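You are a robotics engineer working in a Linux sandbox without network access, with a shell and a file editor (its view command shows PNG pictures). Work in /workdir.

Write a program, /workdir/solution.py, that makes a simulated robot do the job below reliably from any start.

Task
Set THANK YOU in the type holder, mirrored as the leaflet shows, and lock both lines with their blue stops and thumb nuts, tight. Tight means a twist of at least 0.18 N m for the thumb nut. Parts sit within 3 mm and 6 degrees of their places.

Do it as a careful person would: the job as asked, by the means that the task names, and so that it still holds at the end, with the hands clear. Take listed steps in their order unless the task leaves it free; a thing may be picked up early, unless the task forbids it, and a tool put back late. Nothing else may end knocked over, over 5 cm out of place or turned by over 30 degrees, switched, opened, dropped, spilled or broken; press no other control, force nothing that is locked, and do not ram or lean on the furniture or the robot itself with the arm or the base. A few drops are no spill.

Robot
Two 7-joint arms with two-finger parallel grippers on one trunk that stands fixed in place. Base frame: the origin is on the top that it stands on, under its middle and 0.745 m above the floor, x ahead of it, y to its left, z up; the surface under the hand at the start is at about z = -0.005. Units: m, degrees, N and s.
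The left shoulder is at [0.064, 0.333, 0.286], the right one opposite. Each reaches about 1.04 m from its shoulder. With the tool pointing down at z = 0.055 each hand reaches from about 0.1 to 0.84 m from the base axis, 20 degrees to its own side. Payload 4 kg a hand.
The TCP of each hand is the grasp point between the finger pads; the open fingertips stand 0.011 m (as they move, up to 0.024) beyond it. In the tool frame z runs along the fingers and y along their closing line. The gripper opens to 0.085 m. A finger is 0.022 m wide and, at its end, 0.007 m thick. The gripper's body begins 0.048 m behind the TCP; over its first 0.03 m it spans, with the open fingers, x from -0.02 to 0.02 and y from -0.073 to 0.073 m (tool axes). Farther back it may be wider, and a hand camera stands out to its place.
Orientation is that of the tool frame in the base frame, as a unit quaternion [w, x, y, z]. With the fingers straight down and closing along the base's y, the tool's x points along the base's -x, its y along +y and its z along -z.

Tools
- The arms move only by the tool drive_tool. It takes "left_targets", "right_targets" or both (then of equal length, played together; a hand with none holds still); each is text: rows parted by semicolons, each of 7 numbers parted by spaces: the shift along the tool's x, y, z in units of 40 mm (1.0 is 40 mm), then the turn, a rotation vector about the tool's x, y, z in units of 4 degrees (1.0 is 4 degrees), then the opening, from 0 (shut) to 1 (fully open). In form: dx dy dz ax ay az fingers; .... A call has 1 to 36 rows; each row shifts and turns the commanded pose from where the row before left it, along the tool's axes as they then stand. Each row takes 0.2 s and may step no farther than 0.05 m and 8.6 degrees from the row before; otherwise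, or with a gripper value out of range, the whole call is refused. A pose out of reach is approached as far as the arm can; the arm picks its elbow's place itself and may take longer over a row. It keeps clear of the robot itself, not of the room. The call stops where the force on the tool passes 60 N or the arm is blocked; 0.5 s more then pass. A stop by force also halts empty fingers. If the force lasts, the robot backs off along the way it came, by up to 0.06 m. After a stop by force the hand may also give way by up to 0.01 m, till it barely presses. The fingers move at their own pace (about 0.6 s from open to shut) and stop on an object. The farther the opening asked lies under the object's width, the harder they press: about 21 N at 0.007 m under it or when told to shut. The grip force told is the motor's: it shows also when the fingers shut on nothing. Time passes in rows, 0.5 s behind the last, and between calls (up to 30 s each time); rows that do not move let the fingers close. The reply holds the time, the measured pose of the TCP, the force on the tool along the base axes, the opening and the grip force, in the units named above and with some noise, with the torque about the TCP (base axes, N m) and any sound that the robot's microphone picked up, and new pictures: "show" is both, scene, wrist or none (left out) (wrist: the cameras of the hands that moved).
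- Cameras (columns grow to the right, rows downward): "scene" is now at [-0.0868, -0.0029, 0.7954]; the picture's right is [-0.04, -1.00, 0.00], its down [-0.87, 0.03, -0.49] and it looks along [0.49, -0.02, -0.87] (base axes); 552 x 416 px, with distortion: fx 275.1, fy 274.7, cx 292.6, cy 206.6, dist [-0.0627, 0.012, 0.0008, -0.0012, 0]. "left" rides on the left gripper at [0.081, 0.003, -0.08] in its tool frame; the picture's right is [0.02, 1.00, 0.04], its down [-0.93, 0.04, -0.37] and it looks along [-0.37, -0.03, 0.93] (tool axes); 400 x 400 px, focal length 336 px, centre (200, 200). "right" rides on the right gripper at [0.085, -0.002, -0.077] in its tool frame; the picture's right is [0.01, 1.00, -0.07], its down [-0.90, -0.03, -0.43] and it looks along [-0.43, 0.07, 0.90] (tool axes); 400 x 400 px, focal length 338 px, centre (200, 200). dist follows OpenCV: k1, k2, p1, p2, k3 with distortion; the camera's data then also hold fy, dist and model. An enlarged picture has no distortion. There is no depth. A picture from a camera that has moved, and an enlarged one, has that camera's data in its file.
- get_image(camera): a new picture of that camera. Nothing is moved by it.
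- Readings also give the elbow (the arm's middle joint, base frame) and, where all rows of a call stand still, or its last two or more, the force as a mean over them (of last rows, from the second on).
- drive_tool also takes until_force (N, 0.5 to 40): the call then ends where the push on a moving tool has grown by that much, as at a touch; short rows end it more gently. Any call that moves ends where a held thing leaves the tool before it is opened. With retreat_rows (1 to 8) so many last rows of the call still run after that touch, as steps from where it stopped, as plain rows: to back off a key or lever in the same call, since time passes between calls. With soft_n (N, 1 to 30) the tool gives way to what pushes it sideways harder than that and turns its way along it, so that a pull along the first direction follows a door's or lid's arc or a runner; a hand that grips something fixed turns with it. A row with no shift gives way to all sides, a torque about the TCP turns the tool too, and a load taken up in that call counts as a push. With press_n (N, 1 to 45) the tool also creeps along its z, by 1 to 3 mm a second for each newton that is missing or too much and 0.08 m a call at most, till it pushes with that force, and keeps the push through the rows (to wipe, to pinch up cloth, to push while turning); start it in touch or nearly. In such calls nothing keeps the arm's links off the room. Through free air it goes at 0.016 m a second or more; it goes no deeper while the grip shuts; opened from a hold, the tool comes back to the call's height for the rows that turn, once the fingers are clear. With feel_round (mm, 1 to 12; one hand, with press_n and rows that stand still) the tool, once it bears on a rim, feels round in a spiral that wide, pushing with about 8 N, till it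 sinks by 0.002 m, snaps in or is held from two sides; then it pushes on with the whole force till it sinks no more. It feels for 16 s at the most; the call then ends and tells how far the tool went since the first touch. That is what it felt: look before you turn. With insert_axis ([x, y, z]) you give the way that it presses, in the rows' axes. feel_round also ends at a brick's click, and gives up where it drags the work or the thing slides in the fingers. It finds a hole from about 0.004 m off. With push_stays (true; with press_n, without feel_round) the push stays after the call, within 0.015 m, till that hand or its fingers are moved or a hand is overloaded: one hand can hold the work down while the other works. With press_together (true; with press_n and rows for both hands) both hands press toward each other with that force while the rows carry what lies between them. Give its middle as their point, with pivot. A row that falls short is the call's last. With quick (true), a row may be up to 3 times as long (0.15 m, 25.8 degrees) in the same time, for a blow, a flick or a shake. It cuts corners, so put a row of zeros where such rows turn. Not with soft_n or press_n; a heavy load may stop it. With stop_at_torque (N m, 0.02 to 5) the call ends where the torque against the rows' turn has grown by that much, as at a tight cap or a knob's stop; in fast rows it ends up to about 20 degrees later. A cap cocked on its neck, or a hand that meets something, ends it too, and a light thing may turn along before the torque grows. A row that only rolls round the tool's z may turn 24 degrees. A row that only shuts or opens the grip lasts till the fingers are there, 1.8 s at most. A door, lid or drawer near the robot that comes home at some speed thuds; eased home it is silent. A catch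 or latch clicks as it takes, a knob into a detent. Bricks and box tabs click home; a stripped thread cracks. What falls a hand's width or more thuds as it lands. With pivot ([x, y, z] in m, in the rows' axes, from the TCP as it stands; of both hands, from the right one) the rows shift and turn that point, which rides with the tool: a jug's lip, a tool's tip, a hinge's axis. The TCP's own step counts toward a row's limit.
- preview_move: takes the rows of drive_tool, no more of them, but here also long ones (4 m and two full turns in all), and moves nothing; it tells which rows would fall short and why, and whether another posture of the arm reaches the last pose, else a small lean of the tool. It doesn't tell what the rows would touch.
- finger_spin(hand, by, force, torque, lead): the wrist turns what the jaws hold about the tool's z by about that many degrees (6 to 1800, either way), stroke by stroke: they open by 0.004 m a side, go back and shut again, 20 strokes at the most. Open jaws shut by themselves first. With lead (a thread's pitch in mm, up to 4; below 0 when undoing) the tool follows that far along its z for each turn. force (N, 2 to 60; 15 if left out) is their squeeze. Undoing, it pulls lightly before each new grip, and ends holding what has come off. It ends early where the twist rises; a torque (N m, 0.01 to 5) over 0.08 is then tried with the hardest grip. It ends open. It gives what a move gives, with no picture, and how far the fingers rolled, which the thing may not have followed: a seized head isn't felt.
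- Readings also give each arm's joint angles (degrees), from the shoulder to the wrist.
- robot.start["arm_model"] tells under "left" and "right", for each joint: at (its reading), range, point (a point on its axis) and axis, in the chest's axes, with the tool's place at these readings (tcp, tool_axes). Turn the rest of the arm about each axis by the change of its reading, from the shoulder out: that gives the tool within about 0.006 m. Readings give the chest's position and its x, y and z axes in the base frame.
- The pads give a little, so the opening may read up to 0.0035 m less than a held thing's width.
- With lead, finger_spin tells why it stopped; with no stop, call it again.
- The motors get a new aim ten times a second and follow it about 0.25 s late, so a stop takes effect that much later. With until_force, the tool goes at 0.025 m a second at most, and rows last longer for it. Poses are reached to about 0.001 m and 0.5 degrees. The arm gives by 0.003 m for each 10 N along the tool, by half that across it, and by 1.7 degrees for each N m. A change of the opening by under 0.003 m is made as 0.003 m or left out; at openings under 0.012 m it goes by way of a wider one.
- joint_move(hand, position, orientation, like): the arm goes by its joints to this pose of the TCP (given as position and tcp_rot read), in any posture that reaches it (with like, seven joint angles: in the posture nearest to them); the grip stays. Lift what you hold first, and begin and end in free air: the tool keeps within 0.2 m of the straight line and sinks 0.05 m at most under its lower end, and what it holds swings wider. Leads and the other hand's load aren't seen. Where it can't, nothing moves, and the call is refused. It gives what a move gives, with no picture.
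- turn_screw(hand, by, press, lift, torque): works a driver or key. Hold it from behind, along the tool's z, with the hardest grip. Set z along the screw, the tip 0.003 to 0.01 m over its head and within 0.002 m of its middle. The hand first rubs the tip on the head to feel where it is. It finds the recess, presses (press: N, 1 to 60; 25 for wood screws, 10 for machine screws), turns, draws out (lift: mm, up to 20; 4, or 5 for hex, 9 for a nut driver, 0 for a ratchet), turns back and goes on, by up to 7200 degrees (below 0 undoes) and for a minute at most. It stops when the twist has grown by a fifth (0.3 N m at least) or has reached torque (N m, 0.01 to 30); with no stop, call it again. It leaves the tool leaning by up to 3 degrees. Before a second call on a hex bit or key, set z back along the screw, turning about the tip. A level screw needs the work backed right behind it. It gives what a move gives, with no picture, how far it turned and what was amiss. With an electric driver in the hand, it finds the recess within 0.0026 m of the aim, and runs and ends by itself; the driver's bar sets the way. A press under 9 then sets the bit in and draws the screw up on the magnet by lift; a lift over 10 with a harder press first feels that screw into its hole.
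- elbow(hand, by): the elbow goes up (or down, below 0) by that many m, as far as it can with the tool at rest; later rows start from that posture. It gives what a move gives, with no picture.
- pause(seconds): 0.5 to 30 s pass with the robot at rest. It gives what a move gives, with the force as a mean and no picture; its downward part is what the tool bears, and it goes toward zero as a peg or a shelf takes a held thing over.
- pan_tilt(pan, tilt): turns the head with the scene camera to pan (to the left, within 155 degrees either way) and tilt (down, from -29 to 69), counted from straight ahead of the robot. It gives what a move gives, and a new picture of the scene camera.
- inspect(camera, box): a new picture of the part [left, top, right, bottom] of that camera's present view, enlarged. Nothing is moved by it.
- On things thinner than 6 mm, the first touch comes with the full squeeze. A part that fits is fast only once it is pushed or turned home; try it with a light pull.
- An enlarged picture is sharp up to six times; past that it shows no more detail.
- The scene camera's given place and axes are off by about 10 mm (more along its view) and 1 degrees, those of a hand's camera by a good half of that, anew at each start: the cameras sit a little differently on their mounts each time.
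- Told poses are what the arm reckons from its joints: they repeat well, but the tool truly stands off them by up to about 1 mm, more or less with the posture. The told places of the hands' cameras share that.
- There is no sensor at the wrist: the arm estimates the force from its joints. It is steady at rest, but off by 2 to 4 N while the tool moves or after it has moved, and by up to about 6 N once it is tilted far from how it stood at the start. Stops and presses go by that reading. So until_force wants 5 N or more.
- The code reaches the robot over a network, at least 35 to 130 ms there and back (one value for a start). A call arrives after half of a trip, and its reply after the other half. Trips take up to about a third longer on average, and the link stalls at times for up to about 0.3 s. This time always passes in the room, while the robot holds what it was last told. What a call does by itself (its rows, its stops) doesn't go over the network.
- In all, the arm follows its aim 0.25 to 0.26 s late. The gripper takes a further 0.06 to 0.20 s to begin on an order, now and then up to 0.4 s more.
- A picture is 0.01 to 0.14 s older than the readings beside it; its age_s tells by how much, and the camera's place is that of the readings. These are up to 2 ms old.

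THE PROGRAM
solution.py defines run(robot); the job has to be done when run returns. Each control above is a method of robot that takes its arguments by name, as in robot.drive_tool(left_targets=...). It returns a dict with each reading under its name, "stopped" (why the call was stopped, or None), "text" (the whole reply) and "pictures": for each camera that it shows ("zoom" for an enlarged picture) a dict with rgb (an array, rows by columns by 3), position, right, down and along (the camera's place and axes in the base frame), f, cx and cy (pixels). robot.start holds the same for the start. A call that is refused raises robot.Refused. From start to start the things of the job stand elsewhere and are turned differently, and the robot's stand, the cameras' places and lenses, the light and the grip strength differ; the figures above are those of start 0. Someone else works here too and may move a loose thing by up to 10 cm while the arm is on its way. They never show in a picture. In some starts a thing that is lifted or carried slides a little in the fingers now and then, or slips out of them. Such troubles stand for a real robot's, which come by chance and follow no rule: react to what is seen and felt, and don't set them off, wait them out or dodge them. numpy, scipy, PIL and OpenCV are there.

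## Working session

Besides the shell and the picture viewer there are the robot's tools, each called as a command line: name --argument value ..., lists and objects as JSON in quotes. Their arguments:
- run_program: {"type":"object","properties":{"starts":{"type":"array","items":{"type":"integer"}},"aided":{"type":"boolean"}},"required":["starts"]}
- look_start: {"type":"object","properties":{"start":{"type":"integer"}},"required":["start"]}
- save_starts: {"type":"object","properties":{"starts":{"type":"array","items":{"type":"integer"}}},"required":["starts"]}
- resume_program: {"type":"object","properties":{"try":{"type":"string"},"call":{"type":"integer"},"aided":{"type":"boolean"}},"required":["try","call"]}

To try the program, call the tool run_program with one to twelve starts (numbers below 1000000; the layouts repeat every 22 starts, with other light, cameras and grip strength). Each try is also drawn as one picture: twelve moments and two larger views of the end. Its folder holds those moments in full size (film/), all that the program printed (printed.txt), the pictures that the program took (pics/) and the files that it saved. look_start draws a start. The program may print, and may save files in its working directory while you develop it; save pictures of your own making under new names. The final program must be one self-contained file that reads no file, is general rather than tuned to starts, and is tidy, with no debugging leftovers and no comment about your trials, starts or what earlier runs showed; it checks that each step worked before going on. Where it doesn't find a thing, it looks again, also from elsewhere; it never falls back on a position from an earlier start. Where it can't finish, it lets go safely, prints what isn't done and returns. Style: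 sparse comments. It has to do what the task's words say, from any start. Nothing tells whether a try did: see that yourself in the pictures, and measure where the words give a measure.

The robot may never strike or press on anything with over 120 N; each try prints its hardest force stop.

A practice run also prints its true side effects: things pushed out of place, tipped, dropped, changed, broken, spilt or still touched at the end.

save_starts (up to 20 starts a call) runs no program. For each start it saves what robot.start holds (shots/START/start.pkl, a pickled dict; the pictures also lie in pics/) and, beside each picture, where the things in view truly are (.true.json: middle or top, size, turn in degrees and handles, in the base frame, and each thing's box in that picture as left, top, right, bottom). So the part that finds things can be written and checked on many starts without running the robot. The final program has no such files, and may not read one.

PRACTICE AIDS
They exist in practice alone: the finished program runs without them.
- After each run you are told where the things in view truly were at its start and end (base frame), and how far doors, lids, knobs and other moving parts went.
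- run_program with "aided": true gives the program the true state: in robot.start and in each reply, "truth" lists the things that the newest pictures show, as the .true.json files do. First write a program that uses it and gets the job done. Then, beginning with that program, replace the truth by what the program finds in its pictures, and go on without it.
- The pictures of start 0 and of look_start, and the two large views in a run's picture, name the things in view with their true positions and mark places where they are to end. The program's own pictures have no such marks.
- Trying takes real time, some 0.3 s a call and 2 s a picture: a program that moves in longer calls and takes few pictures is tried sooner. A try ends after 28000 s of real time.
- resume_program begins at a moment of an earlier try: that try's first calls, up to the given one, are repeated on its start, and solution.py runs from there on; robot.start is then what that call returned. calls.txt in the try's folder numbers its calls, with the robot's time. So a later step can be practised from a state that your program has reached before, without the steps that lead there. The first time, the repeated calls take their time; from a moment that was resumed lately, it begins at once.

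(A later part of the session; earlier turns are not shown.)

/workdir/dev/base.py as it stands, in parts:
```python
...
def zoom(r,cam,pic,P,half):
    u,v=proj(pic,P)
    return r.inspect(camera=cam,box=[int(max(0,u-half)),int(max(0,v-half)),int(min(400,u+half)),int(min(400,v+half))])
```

run_program --starts '[144,146,147,148,149,150,151,152,153,156,165,226]'

```text
start 144: the program ran to its end; ended at 1347 s after 663 calls; force stops 0; side effects: none; picture: runs/053_start144/film.png
truly, at the start (base frame, m): letter t type middle [0.508, -0.422, 0.008], turned 98.0 degrees; letter h type middle [0.358, -0.66, 0.008], turned 99.0 degrees; letter a type middle [0.586, -0.4, 0.008], turned -67.0 degrees; letter n type middle [0.178, -0.347, 0.008], turned -69.0 degrees; letter k type middle [0.639, -0.638, 0.008], turned -124.0 degrees; letter y type middle [0.244, -0.528, 0.008], turned 10.0 degrees; letter o type middle [0.527, -0.464, 0.008], turned 2.0 degrees; letter u type middle [0.676, -0.668, 0.008], turned 128.0 degrees; end stop middle [0.418, -0.304, 0.006], turned -63.0 degrees; long spacing block middle [0.282, -0.438, 0.006], turned 51.0 degrees; end stop middle [0.179, -0.235, 0.006], turned 103.0 degrees; thumb nut middle [0.264, -0.271, 0.002], turned -136.0 degrees; thumb nut middle [0.332, -0.492, 0.002], turned 151.0 degrees; leaflet middle [0.489, -0.131, 0.125], turned -46.0 degrees; type board middle [0.485, -0.622, 0.0], turned -49.0 degrees
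truly, at the end (base frame, m): letter n type middle [0.372, -0.376, 0.019], turned -48.0 degrees; letter k type middle [0.362, -0.364, 0.019], turned -48.0 degrees; letter o type middle [0.348, -0.418, 0.019], turned -49.0 degrees; letter u type middle [0.337, -0.405, 0.019], turned -49.0 degrees; end stop middle [0.341, -0.34, 0.017], turned -48.0 degrees; long spacing block middle [0.373, -0.446, 0.017], turned -49.0 degrees; end stop middle [0.316, -0.382, 0.017], turned -48.0 degrees; thumb nut middle [0.309, -0.374, 0.021], turned 71.0 degrees; thumb nut middle [0.334, -0.333, 0.021], turned 92.0 degrees; type board middle [0.485, -0.622, 0.0], turned -49.0 degrees
THANK YOU is set and both lines are locked.

start 146: the program ran to its end; ended at 1370 s after 651 calls; force stops 0; side effects: none; picture: runs/053_start146/film.png
truly, at the start (base frame, m): letter t type middle [0.646, 0.422, 0.001], turned -156.0 degrees; letter h type middle [0.757, 0.321, 0.01], turned -76.0 degrees; letter a type middle [0.744, 0.122, 0.001], turned 103.0 degrees; letter n type middle [0.429, -0.015, 0.001], turned 137.0 degrees; letter k type middle [0.598, 0.111, 0.001], turned -121.0 degrees; letter y type middle [0.728, 0.21, 0.001], turned -58.0 degrees; letter o type middle [0.671, 0.126, 0.001], turned -123.0 degrees; letter u type middle [0.564, 0.035, 0.001], turned -100.0 degrees; short spacing block middle [0.375, -0.008, -0.001], turned 66.0 degrees; end stop middle [0.492, 0.056, -0.001], turned -97.0 degrees; long spacing block middle [0.317, -0.037, -0.001], turned 145.0 degrees; end stop middle [0.445, -0.084, -0.001], turned 178.0 degrees; thumb nut middle [0.501, 0.263, -0.004], turned 124.0 degrees; thumb nut middle [0.231, -0.013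, -0.004], turned -21.0 degrees; leaflet middle [0.351, 0.421, 0.115], turned 27.0 degrees; type board middle [0.68, 0.291, -0.006], turned 36.0 degrees
truly, at the end (base frame, m): letter t type middle [0.512, 0.218, 0.013], turned 39.0 degrees; letter h type middle [0.5, 0.208, 0.013], turned 39.0 degrees; letter a type middle [0.487, 0.198, 0.013], turned 39.0 degrees; letter n type middle [0.474, 0.187, 0.013], turned -141.0 degrees; letter k type middle [0.462, 0.177, 0.013], turned 39.0 degrees; letter y type middle [0.528, 0.172, 0.013], turned 39.0 degrees; letter o type middle [0.515, 0.161, 0.013], turned -141.0 degrees; letter u type middle [0.502, 0.151, 0.013], turned 39.0 degrees; short spacing block middle [0.521, 0.225, 0.011], turned -141.0 degrees; end stop middle [0.438, 0.158, 0.011], turned 39.0 degrees; long spacing block middle [0.544, 0.185, 0.011], turned -141.0 degrees; end stop middle [0.478, 0.131, 0.011], turned 39.0 degrees; thumb nut middle [0.429, 0.151, 0.015], turned -6.0 degrees; thumb nut middle [0.469, 0.125, 0.015], turned -81.0 degrees; leaflet middle [0.351, 0.421, 0.115], turned 27.0 degrees
THANK YOU is set and both lines are locked.

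start 147: the program ran to its end; ended at 1516 s after 706 calls; force stops 0; side effects: none; picture: runs/053_start147/film.png
truly, at the start (base frame, m): letter t type middle [0.657, -0.637, 0.008], turned 42.0 degrees; letter h type middle [0.349, -0.727, 0.008], turned -52.0 degrees; letter a type middle [0.618, -0.614, 0.008], turned 97.0 degrees; letter n type middle [0.266, -0.28, 0.008], turned -28.0 degrees; letter k type middle [0.22, -0.472, 0.008], turned 34.0 degrees; letter y type middle [0.545, -0.595, 0.008], turned -159.0 degrees; letter o type middle [0.397, -0.62, 0.016], turned -141.0 degrees; letter u type middle [0.333, -0.61, 0.008], turned -160.0 degrees; short spacing block middle [0.238, -0.632, 0.006], turned 10.0 degrees; end stop middle [0.175, -0.553, 0.006], turned -133.0 degrees; long spacing block middle [0.34, -0.53, 0.006], turned 20.0 degrees; end stop middle [0.053, -0.167, 0.006], turned 138.0 degrees; thumb nut middle [0.221, -0.352, 0.003], turned -13.0 degrees; thumb nut middle [0.185, -0.412, 0.003], turned -69.0 degrees; leaflet middle [0.537, -0.301, 0.122], turned -42.0 degrees; type board middle [0.472, -0.646, 0.001], turned -51.0 degrees
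truly, at the end (base frame, m): letter t type middle [0.399, -0.467, 0.019], turned -45.0 degrees; letter h type middle [0.388, -0.456, 0.019], turned -45.0 degrees; letter a type middle [0.377, -0.445, 0.019], turned -45.0 degrees; letter n type middle [0.365, -0.433, 0.019], turned -45.0 degrees; letter k type middle [0.354, -0.422, 0.019], turned -45.0 degrees; letter y type middle [0.356, -0.487, 0.019], turned -45.0 degrees; letter o type middle [0.344, -0.475, 0.019], turned -45.0 degrees; letter u type middle [0.333, -0.463, 0.019], turned -45.0 degrees; short spacing block middle [0.406, -0.475, 0.017], turned -45.0 degrees; end stop middle [0.333, -0.4, 0.017], turned -45.0 degrees; long spacing block middle [0.37, -0.501, 0.017], turned -45.0 degrees; end stop middle [0.312, -0.442, 0.017], turned -45.0 degrees; thumb nut middle [0.304, -0.435, 0.021], turned -53.0 degrees; thumb nut middle [0.326, -0.393, 0.021], turned -36.0 degrees
THANK YOU is set and both lines are locked.

start 148: the program ran to its end; ended at 1596 s after 760 calls; force stops 0; side effects: none; picture: runs/053_start148/film.png
truly, at the start (base frame, m): letter t type middle [0.327, -0.504, 0.007], turned -140.0 degrees; letter h type middle [0.58, -0.624, 0.007], turned -28.0 degrees; letter a type middle [0.253, -0.462, 0.007], turned -118.0 degrees; letter n type middle [0.325, -0.451, 0.007], turned -68.0 degrees; letter k type middle [0.399, -0.612, 0.007], turned 172.0 degrees; letter y type middle [0.122, -0.233, 0.007], turned -28.0 degrees; letter o type middle [0.54, -0.445, 0.014], turned -93.0 degrees; letter u type middle [0.399, -0.667, 0.007], turned 148.0 degrees; end stop middle [0.024, -0.246, 0.005], turned -121.0 degrees; long spacing block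 middle [0.355, -0.237, 0.005], turned -71.0 degrees; end stop middle [0.17, -0.372, 0.005], turned 156.0 degrees; thumb nut middle [0.205, -0.146, 0.001], turned 47.0 degrees; leaflet middle [0.519, -0.123, 0.12], turned -37.0 degrees; type board middle [0.492, -0.487, 0.0], turned -38.0 degrees
truly, at the end (base frame, m): letter t type middle [0.362, -0.332, 0.018], turned -42.0 degrees; letter h type middle [0.351, -0.323, 0.018], turned -42.0 degrees; letter a type middle [0.339, -0.312, 0.018], turned -42.0 degrees; letter n type middle [0.327, -0.301, 0.018], turned -42.0 degrees; letter k type middle [0.315, -0.291, 0.018], turned -42.0 degrees; letter y type middle [0.321, -0.355, 0.018], turned -42.0 degrees; letter o type middle [0.308, -0.344, 0.018], turned -42.0 degrees; letter u type middle [0.296, -0.333, 0.018], turned -42.0 degrees; short spacing block middle [0.371, -0.34, 0.016], turned 138.0 degrees; end stop middle [0.274, -0.313, 0.016], turned -43.0 degrees; long spacing block middle [0.335, -0.368, 0.016], turned -42.0 degrees; end stop middle [0.293, -0.271, 0.016], turned -42.0 degrees; thumb nut middle [0.285, -0.263, 0.02], turned -37.0 degrees; thumb nut middle [0.266, -0.306, 0.02], turned -141.0 degrees; leaflet middle [0.519, -0.123, 0.12], turned -37.0 degrees
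THANK YOU is set and both lines are locked.

start 149: the program ran to its end; ended at 1668 s after 773 calls; force stops 0; side effects: none; picture: runs/053_start149/film.png
truly, at the start (base frame, m): 
truly, at the end (base frame, m): 
THANK YOU is set and both lines are locked.

start 150: the program ran to its end; ended at 1476 s after 699 calls; force stops 0; side effects: none; picture: runs/053_start150/film.png
truly, at the start (base frame, m): letter t type middle [0.214, -0.415, 0.002], turned 104.0 degrees; letter h type middle [0.428, -0.69, 0.002], turned 13.0 degrees; letter a type middle [0.602, -0.611, 0.002], turned -35.0 degrees; letter n type middle [0.22, -0.349, 0.002], turned -154.0 degrees; letter k type middle [0.283, -0.488, 0.002], turned -145.0 degrees; letter y type middle [0.501, -0.372, 0.002], turned 139.0 degrees; letter o type middle [0.33, -0.649, 0.002], turned -19.0 degrees; letter u type middle [0.446, -0.492, 0.01], turned -79.0 degrees; short spacing block middle [0.309, -0.537, 0.0], turned -177.0 degrees; end stop middle [0.232, -0.492, 0.0], turned 45.0 degrees; long spacing block middle [0.221, -0.183, 0.0], turned -10.0 degrees; end stop middle [0.312, -0.429, 0.0], turned 8.0 degrees; thumb nut middle [0.447, -0.311, -0.003], turned -25.0 degrees; thumb nut middle [0.366, -0.234, -0.003], turned -4.0 degrees; leaflet middle [0.524, -0.132, 0.13], turned -38.0 degrees; type board middle [0.51, -0.52, -0.005], turned -38.0 degrees
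truly, at the end (base frame, m): letter t type middle [0.402, -0.377, 0.013], turned -46.0 degrees; letter h type middle [0.392, -0.366, 0.013], turned -46.0 degrees; letter a type middle [0.38, -0.354, 0.013], turned -46.0 degrees; letter n type middle [0.369, -0.342, 0.013], turned 134.0 degrees; letter k type middle [0.359, -0.331, 0.013], turned -46.0 degrees; letter y type middle [0.359, -0.396, 0.013], turned -46.0 degrees; letter o type middle [0.347, -0.384, 0.013], turned -46.0 degrees; letter u type middle [0.336, -0.372, 0.013], turned -46.0 degrees; end stop middle [0.315, -0.35, 0.011], turned -47.0 degrees; long spacing block middle [0.373, -0.41, 0.011], turned -46.0 degrees; end stop middle [0.337, -0.308, 0.011], turned -45.0 degrees; thumb nut middle [0.308, -0.342, 0.016], turned 54.0 degrees; thumb nut middle [0.33, -0.301, 0.016], turned 26.0 degrees
THANK YOU is set and both lines are locked.

start 151: the program ran to its end; ended at 1544 s after 742 calls; force stops 0; side effects: none; picture: runs/053_start151/film.png
truly, at the start (base frame, m): letter h type middle [0.297, -0.484, 0.005], turned 36.0 degrees; letter a type middle [0.283, -0.435, 0.005], turned -29.0 degrees; letter n type middle [0.464, -0.522, 0.012], turned -133.0 degrees; letter k type middle [0.531, -0.444, 0.005], turned 134.0 degrees; letter o type middle [0.459, -0.411, 0.005], turned -146.0 degrees; letter u type middle [0.573, -0.626, 0.005], turned -16.0 degrees; short spacing block middle [0.221, -0.224, 0.003], turned -21.0 degrees; end stop middle [0.227, -0.45, 0.003], turned -156.0 degrees; long spacing block middle [0.272, -0.189, 0.003], turned -138.0 degrees; end stop middle [0.337, -0.205, 0.003], turned 44.0 degrees; thumb nut middle [0.459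, -0.346, -0.001], turned -123.0 degrees; thumb nut middle [0.205, -0.284, -0.001], turned 178.0 degrees; leaflet middle [0.517, -0.154, 0.13], turned -43.0 degrees; type board middle [0.471, -0.561, -0.002], turned -45.0 degrees
truly, at the end (base frame, m): letter t type middle [0.382, -0.388, 0.016], turned -50.0 degrees; letter h type middle [0.372, -0.377, 0.016], turned -50.0 degrees; letter a type middle [0.362, -0.365, 0.016], turned -50.0 degrees; letter n type middle [0.351, -0.352, 0.016], turned 130.0 degrees; letter k type middle [0.341, -0.34, 0.016], turned -50.0 degrees; letter y type middle [0.337, -0.404, 0.016], turned -50.0 degrees; letter o type middle [0.326, -0.392, 0.016], turned 130.0 degrees; letter u type middle [0.316, -0.379, 0.016], turned -50.0 degrees; short spacing block middle [0.389, -0.397, 0.014], turned -50.0 degrees; end stop middle [0.321, -0.316, 0.014], turned -50.0 degrees; long spacing block middle [0.35, -0.42, 0.014], turned 130.0 degrees; end stop middle [0.297, -0.356, 0.014], turned -50.0 degrees; thumb nut middle [0.315, -0.309, 0.018], turned 163.0 degrees; thumb nut middle [0.29, -0.348, 0.018], turned 2.0 degrees; type board middle [0.471, -0.561, -0.002], turned -45.0 degrees
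THANK YOU is set and both lines are locked.

start 152: the program ran to its end; ended at 1492 s after 713 calls; force stops 0; side effects: none; picture: runs/053_start152/film.png
truly, at the start (base frame, m): letter t type middle [0.543, 0.28, 0.009], turned -142.0 degrees; letter h type middle [0.474, 0.577, 0.009], turned 45.0 degrees; letter a type middle [0.68, 0.323, 0.009], turned 90.0 degrees; letter n type middle [0.722, 0.442, 0.009], turned 33.0 degrees; letter k type middle [0.693, 0.6, 0.009], turned -18.0 degrees; letter y type middle [0.421, 0.211, 0.009], turned 120.0 degrees; letter o type middle [0.708, 0.64, 0.009], turned 168.0 degrees; letter u type middle [0.811, 0.48, 0.009], turned -22.0 degrees; short spacing block middle [0.384, 0.433, 0.007], turned -122.0 degrees; end stop middle [0.466, 0.162, 0.007], turned 10.0 degrees; long spacing block middle [0.599, 0.26, 0.007], turned -137.0 degrees; end stop middle [0.436, 0.085, 0.007], turned -70.0 degrees; thumb nut middle [0.225, 0.259, 0.004], turned 14.0 degrees; thumb nut middle [0.394, 0.177, 0.004], turned -169.0 degrees; leaflet middle [0.241, 0.566, 0.14], turned 43.0 degrees; type board middle [0.611, 0.489, 0.002], turned 47.0 degrees
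truly, at the end (base frame, m): letter t type middle [0.438, 0.395, 0.02], turned 47.0 degrees; letter a type middle [0.417, 0.372, 0.02], turned 47.0 degrees; letter n type middle [0.406, 0.36, 0.02], turned 47.0 degrees; letter k type middle [0.395, 0.349, 0.02], turned 47.0 degrees; letter y type middle [0.46, 0.353, 0.02], turned 47.0 degrees; letter o type middle [0.449, 0.34, 0.02], turned -133.0 degrees; letter u type middle [0.437, 0.328, 0.02], turned 47.0 degrees; short spacing block middle [0.446, 0.404, 0.018], turned -133.0 degrees; end stop middle [0.374, 0.326, 0.018], turned 47.0 degrees; long spacing block middle [0.474, 0.367, 0.018], turned -133.0 degrees; end stop middle [0.417, 0.306, 0.018], turned 47.0 degrees; thumb nut middle [0.367, 0.318, 0.022], turned 86.0 degrees; thumb nut middle [0.41, 0.298, 0.022], turned -6.0 degrees; leaflet middle [0.241, 0.566, 0.14], turned 43.0 degrees; type board middle [0.611, 0.489, 0.002], turned 47.0 degrees
THANK YOU is set and both lines are locked.

start 153: the program ran to its end; ended at 1347 s after 661 calls; force stops 0; side effects: none; picture: runs/053_start153/film.png
truly, at the start (base frame, m): letter t type middle [0.642, 0.508, 0.016], turned 75.0 degrees; letter a type middle [0.616, 0.237, 0.008], turned 122.0 degrees; letter n type middle [0.359, 0.103, 0.008], turned -114.0 degrees; letter k type middle [0.656, 0.261, 0.008], turned 166.0 degrees; letter y type middle [0.403, 0.371, 0.008], turned -34.0 degrees; letter o type middle [0.705, 0.457, 0.016], turned -61.0 degrees; letter u type middle [0.464, 0.167, 0.008], turned 117.0 degrees; short spacing block middle [0.346, -0.026, 0.006], turned 94.0 degrees; end stop middle [0.407, -0.022, 0.006], turned 103.0 degrees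; long spacing block middle [0.516, 0.169, 0.006], turned 141.0 degrees; end stop middle [0.291, 0.258, 0.006], turned 144.0 degrees; thumb nut middle [0.345, 0.336, 0.002], turned -125.0 degrees; thumb nut middle [0.322, 0.155, 0.002], turned -160.0 degrees; leaflet middle [0.331, 0.532, 0.134], turned 50.0 degrees; type board middle [0.632, 0.436, 0.001], turned 48.0 degrees
truly, at the end (base frame, m): letter t type middle [0.443, 0.324, 0.019], turned 46.0 degrees; letter h type middle [0.433, 0.313, 0.019], turned 46.0 degrees; letter a type middle [0.421, 0.3, 0.019], turned 46.0 degrees; letter n type middle [0.41, 0.288, 0.019], turned 46.0 degrees; letter k type middle [0.398, 0.277, 0.019], turned 46.0 degrees; letter o type middle [0.453, 0.267, 0.019], turned 46.0 degrees; letter u type middle [0.442, 0.255, 0.019], turned 46.0 degrees; end stop middle [0.419, 0.232, 0.017], turned 46.0 degrees; long spacing block middle [0.479, 0.295, 0.017], turned -134.0 degrees; end stop middle [0.377, 0.254, 0.017], turned 46.0 degrees; thumb nut middle [0.369, 0.246, 0.022], turned -51.0 degrees; thumb nut middle [0.412, 0.225, 0.022], turned -13.0 degrees; leaflet middle [0.331, 0.532, 0.134], turned 50.0 degrees; type board middle [0.632, 0.436, 0.001], turned 48.0 degrees
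THANK YOU is set and both lines are locked.

start 156: the program ran to its end; ended at 1739 s after 795 calls; force stops 0; side effects: none; picture: runs/053_start156/film.png
truly, at the start (base frame, m): letter t type middle [0.478, -0.625, 0.012], turned -6.0 degrees; letter h type middle [0.44, -0.433, 0.001], turned 158.0 degrees; letter a type middle [0.233, -0.521, 0.004], turned 144.0 degrees; letter n type middle [0.529, -0.434, 0.004], turned -30.0 degrees; letter k type middle [0.331, -0.477, 0.004], turned 170.0 degrees; letter y type middle [0.572, -0.415, 0.004], turned 47.0 degrees; letter o type middle [0.452, -0.356, 0.004], turned -142.0 degrees; letter u type middle [0.559, -0.702, 0.004], turned -109.0 degrees; short spacing block middle [0.348, -0.267, 0.002], turned 26.0 degrees; end stop middle [0.254, -0.42, 0.002], turned -159.0 degrees; long spacing block middle [0.469, -0.304, 0.002], turned 43.0 degrees; end stop middle [0.01, -0.162, 0.002], turned 171.0 degrees; thumb nut middle [0.281, -0.228, -0.001], turned 77.0 degrees; type board middle [0.496, -0.575, -0.003], turned -52.0 degrees; leaflet middle [0.563, -0.188, 0.123], turned -48.0 degrees
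truly, at the end (base frame, m): letter t type middle [0.399, -0.382, 0.016], turned -44.0 degrees; letter h type middle [0.388, -0.371, 0.016], turned -44.0 degrees; letter a type middle [0.375, -0.358, 0.016], turned -44.0 degrees; letter n type middle [0.362, -0.345, 0.016], turned -44.0 degrees; letter k type middle [0.35, -0.334, 0.016], turned -44.0 degrees; letter y type middle [0.352, -0.404, 0.016], turned -44.0 degrees; letter o type middle [0.339, -0.391, 0.016], turned 136.0 degrees; letter u type middle [0.326, -0.379, 0.016], turned -44.0 degrees; end stop middle [0.325, -0.31, 0.014], turned -44.0 degrees; long spacing block middle [0.368, -0.42, 0.014], turned 136.0 degrees; end stop middle [0.303, -0.356, 0.014], turned -44.0 degrees; thumb nut middle [0.295, -0.348, 0.019], turned -64.0 degrees; thumb nut middle [0.318, -0.302, 0.019], turned 21.0 degrees; type board middle [0.496, -0.575, -0.003], turned -52.0 degrees
THANK YOU is set and both lines are locked.

start 165: the program ran to its end; ended at 1828 s after 810 calls; force stops 0; side effects: none; picture: runs/053_start165/film.png
truly, at the start (base frame, m): letter t type middle [0.422, -0.593, 0.012], turned 81.0 degrees; letter h type middle [0.5, -0.541, 0.004], turned 106.0 degrees; letter a type middle [0.385, -0.79, 0.004], turned -1.0 degrees; letter n type middle [0.318, -0.304, 0.004], turned -174.0 degrees; letter k type middle [0.274, -0.706, 0.004], turned 75.0 degrees; letter y type middle [0.218, -0.542, 0.004], turned 5.0 degrees; letter o type middle [0.318, -0.36, 0.004], turned 73.0 degrees; letter u type middle [0.189, -0.611, 0.004], turned 49.0 degrees; short spacing block middle [0.026, -0.264, 0.002], turned 59.0 degrees; end stop middle [0.132, -0.278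, 0.002], turned -125.0 degrees; end stop middle [0.052, -0.423, 0.002], turned 165.0 degrees; thumb nut middle [0.27, -0.242, -0.001], turned 82.0 degrees; leaflet middle [0.487, -0.284, 0.134], turned -56.0 degrees
truly, at the end (base frame, m): letter t type middle [0.298, -0.428, 0.016], turned -51.0 degrees; letter h type middle [0.288, -0.416, 0.016], turned 129.0 degrees; letter a type middle [0.277, -0.402, 0.016], turned -51.0 degrees; letter n type middle [0.266, -0.389, 0.016], turned 129.0 degrees; letter k type middle [0.256, -0.376, 0.016], turned -51.0 degrees; letter y type middle [0.251, -0.444, 0.016], turned -51.0 degrees; letter o type middle [0.24, -0.43, 0.016], turned -51.0 degrees; letter u type middle [0.229, -0.417, 0.016], turned -51.0 degrees; short spacing block middle [0.305, -0.437, 0.014], turned 129.0 degrees; end stop middle [0.236, -0.351, 0.014], turned -50.0 degrees; long spacing block middle [0.264, -0.461, 0.014], turned 129.0 degrees; end stop middle [0.209, -0.392, 0.014], turned -52.0 degrees; thumb nut middle [0.202, -0.384, 0.018], turned 167.0 degrees; thumb nut middle [0.229, -0.343, 0.018], turned -20.0 degrees; type board middle [0.379, -0.58, -0.003], turned -59.0 degrees; leaflet middle [0.487, -0.284, 0.134], turned -56.0 degrees
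THANK YOU is set and both lines are locked.

start 226: the program ran to its end; ended at 2048 s after 908 calls; force stops 0; side effects: none; picture: runs/053_start226/film.png
truly, at the start (base frame, m): letter t type middle [0.264, 0.387, 0.005], turned -84.0 degrees; letter h type middle [0.073, 0.607, 0.005], turned -67.0 degrees; letter a type middle [0.024, 0.544, 0.005], turned -83.0 degrees; letter k type middle [0.314, 0.314, 0.005], turned 16.0 degrees; letter y type middle [0.308, 0.408, 0.005], turned 80.0 degrees; short spacing block middle [0.251, 0.181, 0.003], turned -116.0 degrees; end stop middle [0.221, -0.146, 0.003], turned 111.0 degrees; long spacing block middle [0.097, 0.101, 0.003], turned 47.0 degrees; end stop middle [0.067, 0.195, 0.003], turned 166.0 degrees; thumb nut middle [0.313, 0.019, -0.001], turned -28.0 degrees; thumb nut middle [0.212, 0.096, -0.001], turned 99.0 degrees; type board middle [0.167, 0.498, -0.003], turned 95.0 degrees
truly, at the end (base frame, m): letter t type middle [0.118, 0.309, 0.016], turned 95.0 degrees; letter h type middle [0.119, 0.294, 0.016], turned 95.0 degrees; letter a type middle [0.121, 0.277, 0.016], turned 95.0 degrees; letter n type middle [0.122, 0.26, 0.016], turned -85.0 degrees; letter k type middle [0.124, 0.243, 0.016], turned 95.0 degrees; letter y type middle [0.166, 0.296, 0.016], turned 95.0 degrees; letter o type middle [0.168, 0.279, 0.016], turned 95.0 degrees; letter u type middle [0.168, 0.262, 0.016], turned 95.0 degrees; end stop middle [0.171, 0.231, 0.014], turned 95.0 degrees; long spacing block middle [0.164, 0.317, 0.014], turned -85.0 degrees; end stop middle [0.126, 0.212, 0.014], turned 94.0 degrees; thumb nut middle [0.172, 0.219, 0.018], turned 45.0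 degrees; thumb nut middle [0.127, 0.201, 0.018], turned 131.0 degrees
THANK YOU is set and both lines are locked.
```

```bash
cd /workdir && cat dev/pics.py; ls runs/053_start149/film | tail -5; ls runs/053_start149/pics | grep png | tail -14; grep -n inspect runs/053_start149/calls.txt | tail -14
```

```text
exec(open('/workdir/dev/dv.py').read())
run,lo,hi,cols,size=sys.argv[1],*map(int,sys.argv[2:6])
fs=[f for f in sorted(glob.glob(rd(run)+'/pics/*.png')) if lo<=int(os.path.basename(f)[:3])<=hi]
ims=[]
for f in fs:
    d=loadpic(f)
    print(os.path.basename(f),np.round(d['position'],3),np.round(d['along'],2))
    ims.append(label(cv2.resize(d['rgb'],(size,size),interpolation=cv2.INTER_AREA),os.path.basename(f)[:3]))
save(sys.argv[6] if len(sys.argv)>6 else 'a',tile(ims,cols))
07_808s.png
08_995s.png
09_1164s.png
10_1438s.png
11_1668s.png
608_zoom.png
610_zoom.png
640_zoom.png
644_zoom.png
646_zoom.png
653_zoom.png
659_zoom.png
661_zoom.png
663_zoom.png
795_zoom.png
797_zoom.png
827_zoom.png
829_zoom.png
831_zoom.png
554:554 1178.2 s inspect
556:556 1184.4 s inspect
585:585 1249.7 s inspect
589:589 1274.8 s inspect
591:591 1276.2 s inspect
598:598 1290.8 s inspect
603:603 1298.1 s inspect
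605:605 1308.4 s inspect
607:607 1314.8 s inspect
736:736 1583.5 s inspect
738:738 1589.8 s inspect
767:767 1651.2 s inspect
769:769 1656.1 s inspect
771:771 1662.3 s inspect
```

View /workdir/runs/053_start149/film.png

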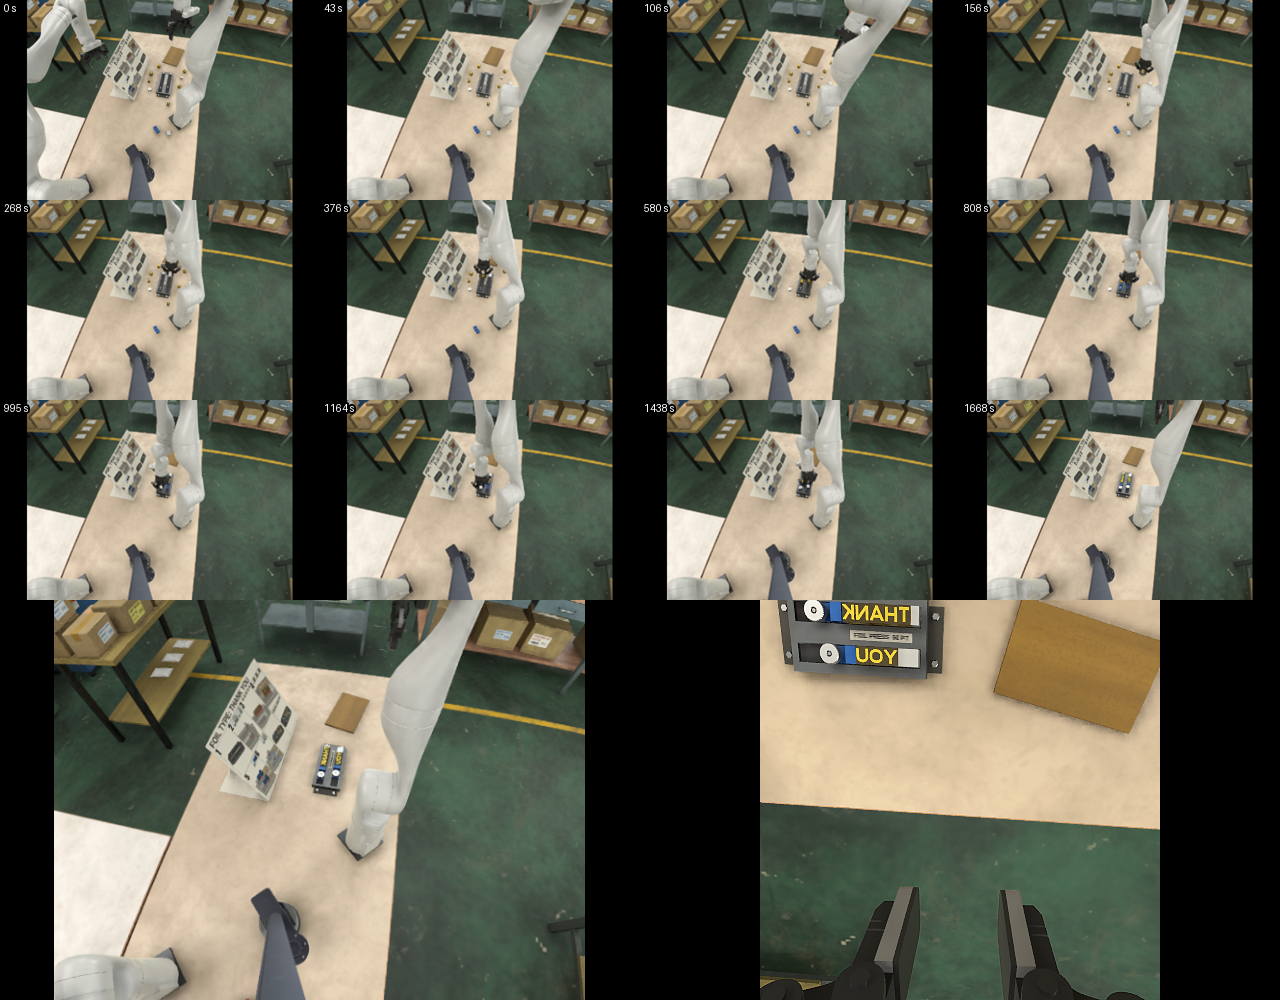

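```bash
cd /workdir && cat > dev/ends.py <<'E'
import sys,glob,os,cv2,numpy as np
tiles=[]
for d in sorted(glob.glob(f'runs/{sys.argv[1]}_start*')):
    fs=sorted(glob.glob(d+'/pics/*zoom.png'),key=lambda f:int(os.path.basename(f).split('_')[0]))[-2:]
    for f in fs:
        im=cv2.resize(cv2.imread(f),(270,270),interpolation=cv2.INTER_AREA)
        cv2.putText(im,d.split('start')[1],(4,18),0,0.6,(0,0,255),2)
        tiles.append(im)
tiles+=[tiles[0]*0]*(-len(tiles)%6)
cv2.imwrite('dev/a.png',np.vstack([np.hstack(tiles[i:i+6]) for i in range(0,len(tiles),6)]))
E
python3 dev/ends.py 053
```

```text
(no output)
```

View /workdir/dev/a.png

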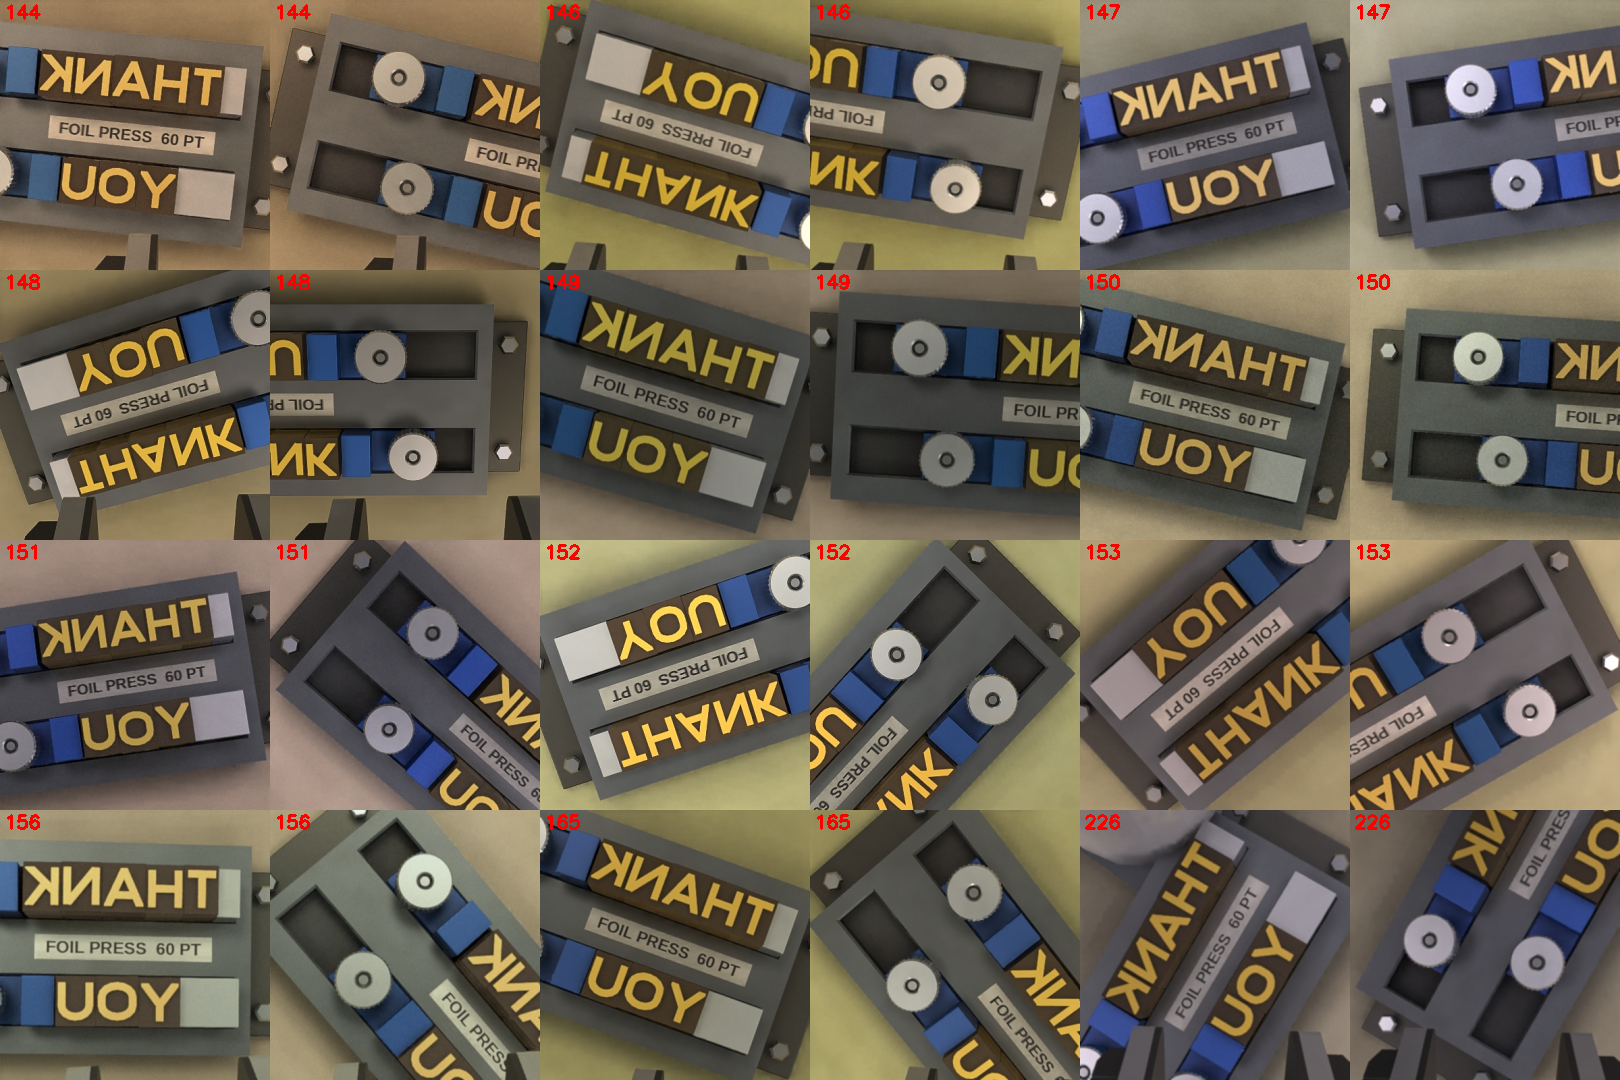

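run_program --starts '[134,517]'

```text
start 134: the program ran to its end; ended at 1699 s after 791 calls; force stops 0; side effects: none; picture: runs/054_start134/film.png
truly, at the start (base frame, m): letter t type middle [0.478, -0.625, 0.012], turned -6.0 degrees; letter h type middle [0.44, -0.433, 0.001], turned 158.0 degrees; letter a type middle [0.233, -0.521, 0.004], turned 144.0 degrees; letter n type middle [0.529, -0.434, 0.004], turned -30.0 degrees; letter k type middle [0.331, -0.477, 0.004], turned 170.0 degrees; letter y type middle [0.572, -0.415, 0.004], turned 47.0 degrees; letter o type middle [0.452, -0.356, 0.004], turned -142.0 degrees; letter u type middle [0.559, -0.702, 0.004], turned -109.0 degrees; short spacing block middle [0.348, -0.267, 0.002], turned 26.0 degrees; end stop middle [0.254, -0.42, 0.002], turned -159.0 degrees; long spacing block middle [0.469, -0.304, 0.002], turned 43.0 degrees; end stop middle [0.01, -0.162, 0.002], turned 171.0 degrees; thumb nut middle [0.281, -0.228, -0.001], turned 77.0 degrees; type board middle [0.496, -0.575, -0.003], turned -52.0 degrees; leaflet middle [0.563, -0.188, 0.123], turned -48.0 degrees
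truly, at the end (base frame, m): letter t type middle [0.399, -0.382, 0.016], turned -44.0 degrees; letter h type middle [0.388, -0.37, 0.016], turned 136.0 degrees; letter a type middle [0.375, -0.358, 0.016], turned -44.0 degrees; letter n type middle [0.362, -0.346, 0.016], turned -44.0 degrees; letter k type middle [0.35, -0.333, 0.016], turned -44.0 degrees; letter y type middle [0.352, -0.404, 0.016], turned -44.0 degrees; letter o type middle [0.339, -0.391, 0.016], turned 136.0 degrees; letter u type middle [0.326, -0.379, 0.016], turned -44.0 degrees; short spacing block middle [0.408, -0.39, 0.014], turned -44.0 degrees; end stop middle [0.326, -0.31, 0.014], turned -44.0 degrees; long spacing block middle [0.368, -0.42, 0.014], turned 136.0 degrees; end stop middle [0.303, -0.356, 0.014], turned -44.0 degrees; thumb nut middle [0.295, -0.348, 0.019], turned -56.0 degrees; thumb nut middle [0.318, -0.302, 0.019], turned 13.0 degrees; type board middle [0.496, -0.575, -0.003], turned -52.0 degrees
THANK YOU is set and both lines are locked.

start 517: the program ran to its end; ended at 2130 s after 903 calls; force stops 0; side effects: none; picture: runs/054_start517/film.png
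truly, at the start (base frame, m): letter t type middle [0.422, -0.593, 0.012], turned 81.0 degrees; letter h type middle [0.5, -0.541, 0.004], turned 106.0 degrees; letter a type middle [0.385, -0.79, 0.004], turned -1.0 degrees; letter n type middle [0.318, -0.304, 0.004], turned -174.0 degrees; letter k type middle [0.274, -0.706, 0.004], turned 75.0 degrees; letter y type middle [0.218, -0.542, 0.004], turned 5.0 degrees; letter o type middle [0.318, -0.36, 0.004], turned 73.0 degrees; letter u type middle [0.189, -0.611, 0.004], turned 49.0 degrees; short spacing block middle [0.026, -0.264, 0.002], turned 59.0 degrees; end stop middle [0.132, -0.278, 0.002], turned -125.0 degrees; end stop middle [0.052, -0.423, 0.002], turned 165.0 degrees; thumb nut middle [0.27, -0.242, -0.001], turned 82.0 degrees; leaflet middle [0.487, -0.284, 0.134], turned -56.0 degrees; type board middle [0.379, -0.58, -0.003], turned -59.0 degrees
truly, at the end (base frame, m): letter t type middle [0.298, -0.428, 0.016], turned -51.0 degrees; letter h type middle [0.288, -0.416, 0.016], turned 129.0 degrees; letter a type middle [0.277, -0.403, 0.016], turned -51.0 degrees; letter n type middle [0.266, -0.389, 0.016], turned 129.0 degrees; letter k type middle [0.256, -0.376, 0.016], turned -51.0 degrees; letter y type middle [0.251, -0.444, 0.016], turned -51.0 degrees; letter o type middle [0.24, -0.431, 0.016], turned -50.0 degrees; letter u type middle [0.229, -0.417, 0.016], turned -50.0 degrees; short spacing block middle [0.305, -0.437, 0.014], turned -51.0 degrees; end stop middle [0.236, -0.352, 0.014], turned -51.0 degrees; long spacing block middle [0.265, -0.46, 0.014], turned 129.0 degrees; end stop middle [0.209, -0.393, 0.014], turned -50.0 degrees; thumb nut middle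 [0.229, -0.343, 0.018], turned 5.0 degrees; thumb nut middle [0.202, -0.384, 0.018], turned -34.0 degrees; type board middle [0.379, -0.58, -0.003], turned -59.0 degrees
THANK YOU is set and both lines are locked.
```

```bash
cd /workdir && for d in runs/05[3-9]_start*; do echo "$(basename $d) photos: $(awk '$4=="get_image"{printf "%s ", $1}' $d/calls.txt) | zooms $(grep -c inspect $d/calls.txt)"; done; sed -n 60,64p runs/053_start144/calls.txt; ls runs/053_start144; md5sum solution.py dev/final_053.py
```

```text
053_start144 photos: 1 11 13 15 17 20 22 24 26 28 30 38 63 75  | zooms 115
053_start146 photos: 1 10 12 14 16 19 21 23 25 28 31 39 65 83  | zooms 113
053_start147 photos: 1 11 13 15 17 19 21 23 25 27 29 37 69 77 295 297 299 301 303 306  | zooms 115
053_start148 photos: 1 11 14 16 18 20 22 24 26 28 30 37 72 93 350 425 427 429 431 434 437  | zooms 140
053_start149 photos: 1 11 13 15 17 19 21 24 26 28 30 37 65 74 341 343 345 347 349 352 372 411  | zooms 123
053_start150 photos: 1 11 14 16 18 20 22 24 26 28 30 37 65  | zooms 107
053_start151 photos: 1 11 14 16 18 20 22 24 26 28 30 38 73 88 97  | zooms 129
053_start152 photos: 1 11 13 15 17 19 21 23 25 27 29 37 59 69 87 146  | zooms 127
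053_start153 photos: 1 11 13 15 17 19 21 23 25 27 29 37 63 76  | zooms 113
053_start156 photos: 1 11 14 16 18 20 22 24 26 28 30 37 71 81  | zooms 125
053_start165 photos: 1 12 14 16 18 20 23 25 27 30 32 39 65 80 116 128 232 234 236 238 240 242 396  | zooms 130
053_start226 photos: 1 10 12 14 17 19 21 23 25 28 31 39 59 73 110 173 176 178 180 182 185 289  | zooms 132
054_start134 photos: 1 16 18 20 22 24 26 28 30 32 34 41 72 87 268  | zooms 133
054_start517 photos: 1 11 14 16 18 20 23 25 27 29 31 38 68 77 90 97 133 268 271 274 277 279 281 317 326  | zooms 165
60 118.1 s inspect
61 118.5 s inspect
62 121.7 s drive_tool
63 121.7 s get_image
64 121.9 s inspect
calls.txt
film
film.png
pics
printed.txt
solution.py
2b8b90abc0a43bcd4307d7719767e8fc  solution.py
2b8b90abc0a43bcd4307d7719767e8fc  dev/final_053.py
```

```bash
cd /workdir && cat > dev/before.py <<'E'
import sys,glob,os,cv2,numpy as np
rows=[]
for spec in sys.argv[1:]:
    s,c=spec.split(':');c=int(c)
    d=sorted(glob.glob(f'runs/*_start{s}'))[-1]
    calls=[int(l.split()[0]) for l in open(d+'/calls.txt') if l.split()[3] in('inspect','get_image','pan_tilt')]
    fs=sorted((f for f in glob.glob(d+'/pics/*.png') if not os.path.basename(f).startswith('000')),key=lambda f:int(os.path.basename(f).split('_')[0]))
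    print(s,len(calls),len(fs))
    k=calls.index(c);row=[]
    for call,f in list(zip(calls,fs))[k-6:k+2]:
        im=cv2.resize(cv2.imread(f),(200,200),interpolation=cv2.INTER_AREA)
        cv2.putText(im,f'{s}:{call}',(4,16),0,0.5,(0,0,255),2);row.append(im)
    rows.append(np.hstack(row))
cv2.imwrite('dev/a.png',np.vstack(rows))
E
python3 dev/before.py 148:350 149:372 149:411 152:146 165:396 226:289 134:268 517:317
```

```text
148 161 161
149 145 145
149 145 145
152 143 143
165 153 153
226 154 154
134 148 148
517 190 190
```

View /workdir/dev/a.png

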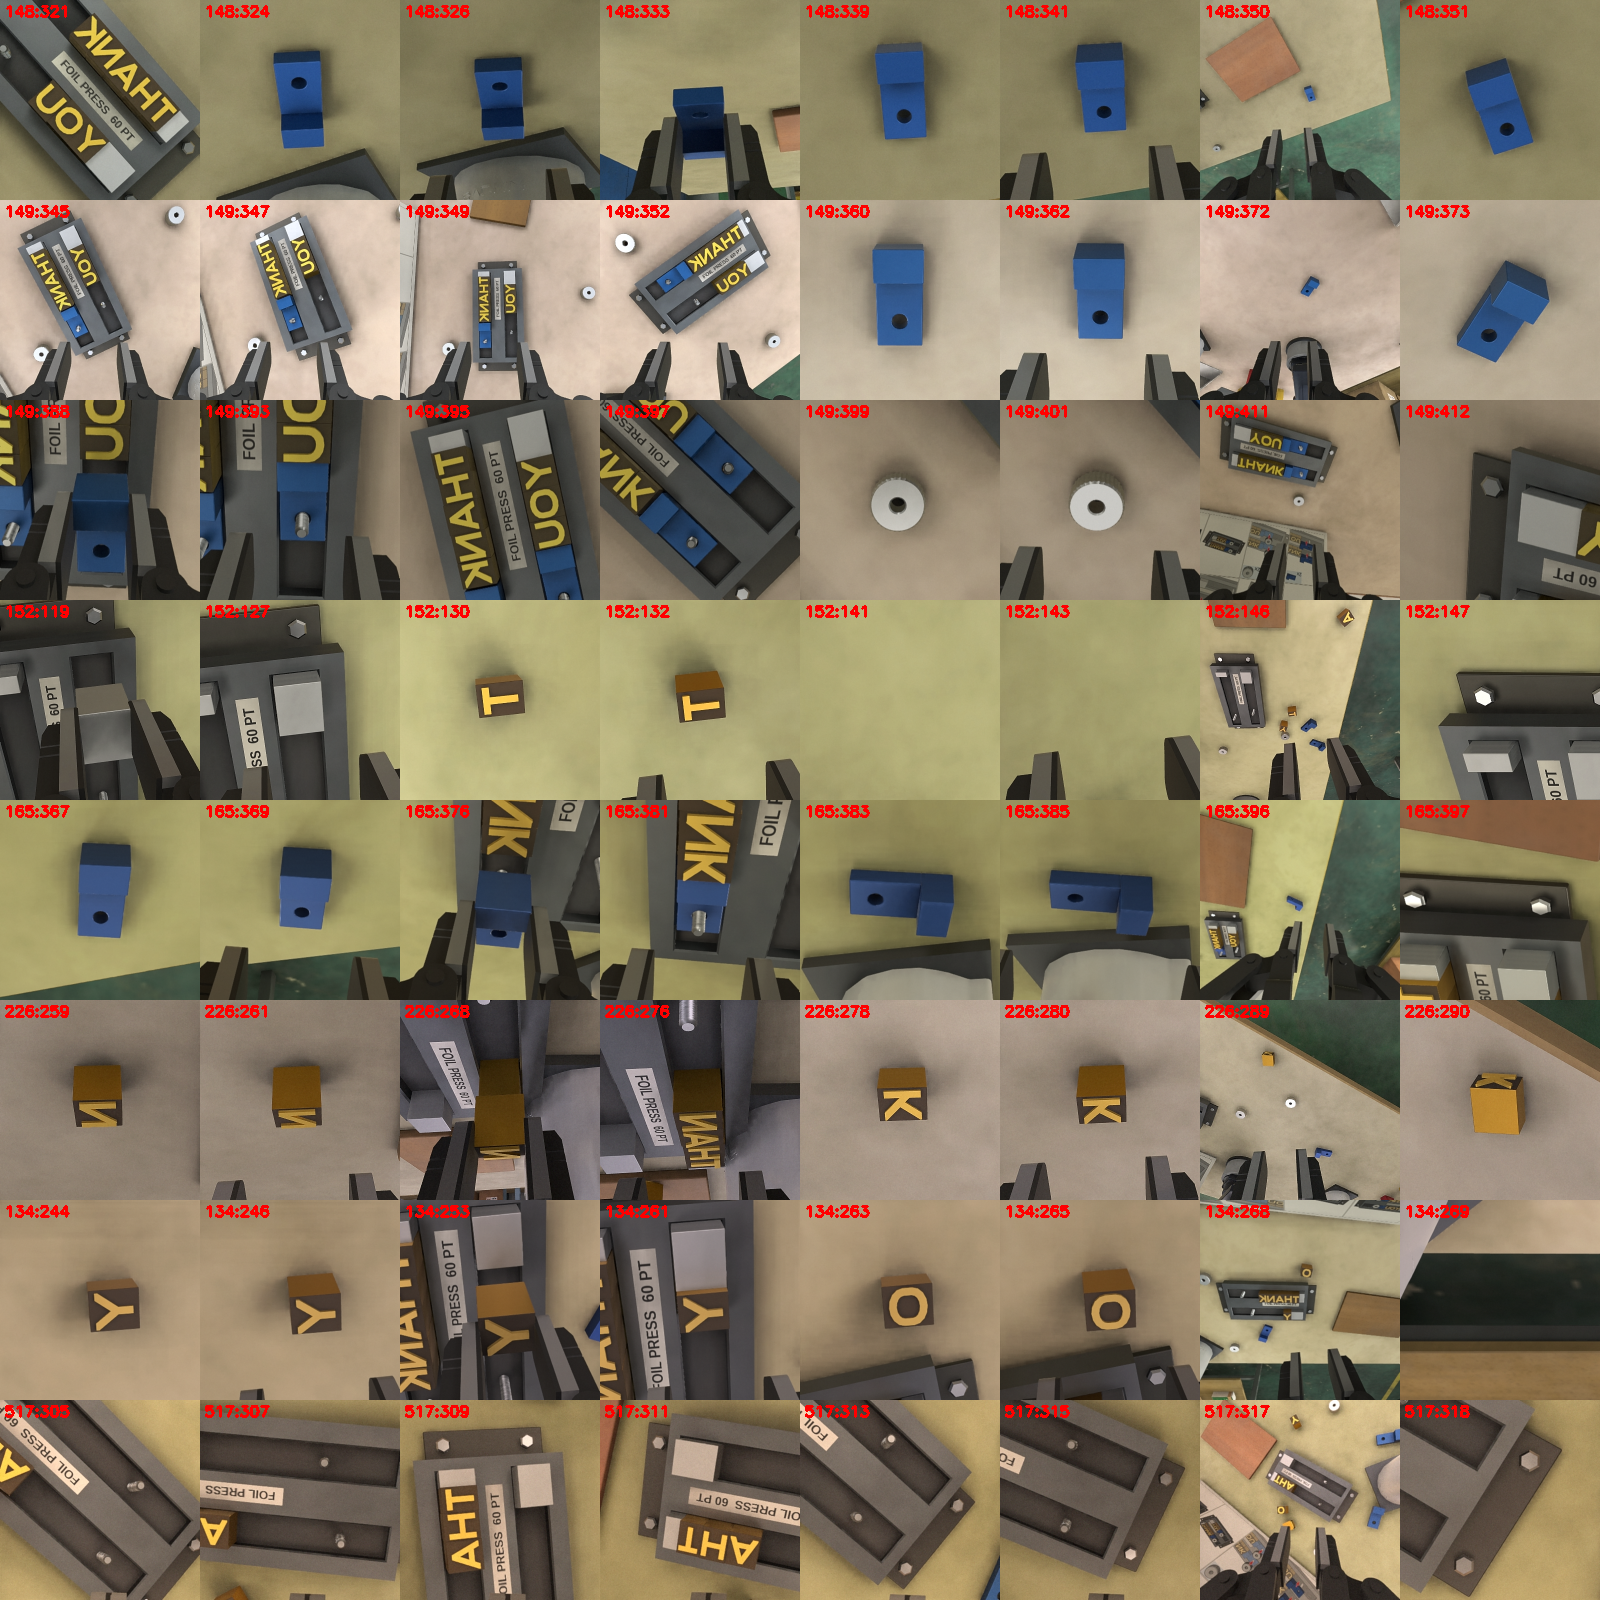

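```bash
cd /workdir && awk '$1>=280 && $1<=306 && $4!="drive_tool"{printf "%s:%s ", $1,$4}' runs/054_start517/calls.txt; echo; python3 dev/before.py 517:305 517:133 165:116 165:128 226:110 151:97; cmp solution.py dev/final_053.py && cmp solution.py runs/054_start517/solution.py && echo same
```

```text
281:get_image 289:inspect 291:inspect 300:inspect 302:inspect 304:elbow 305:inspect 
517 190 190
517 190 190
165 153 153
165 153 153
226 154 154
151 144 144
same
```

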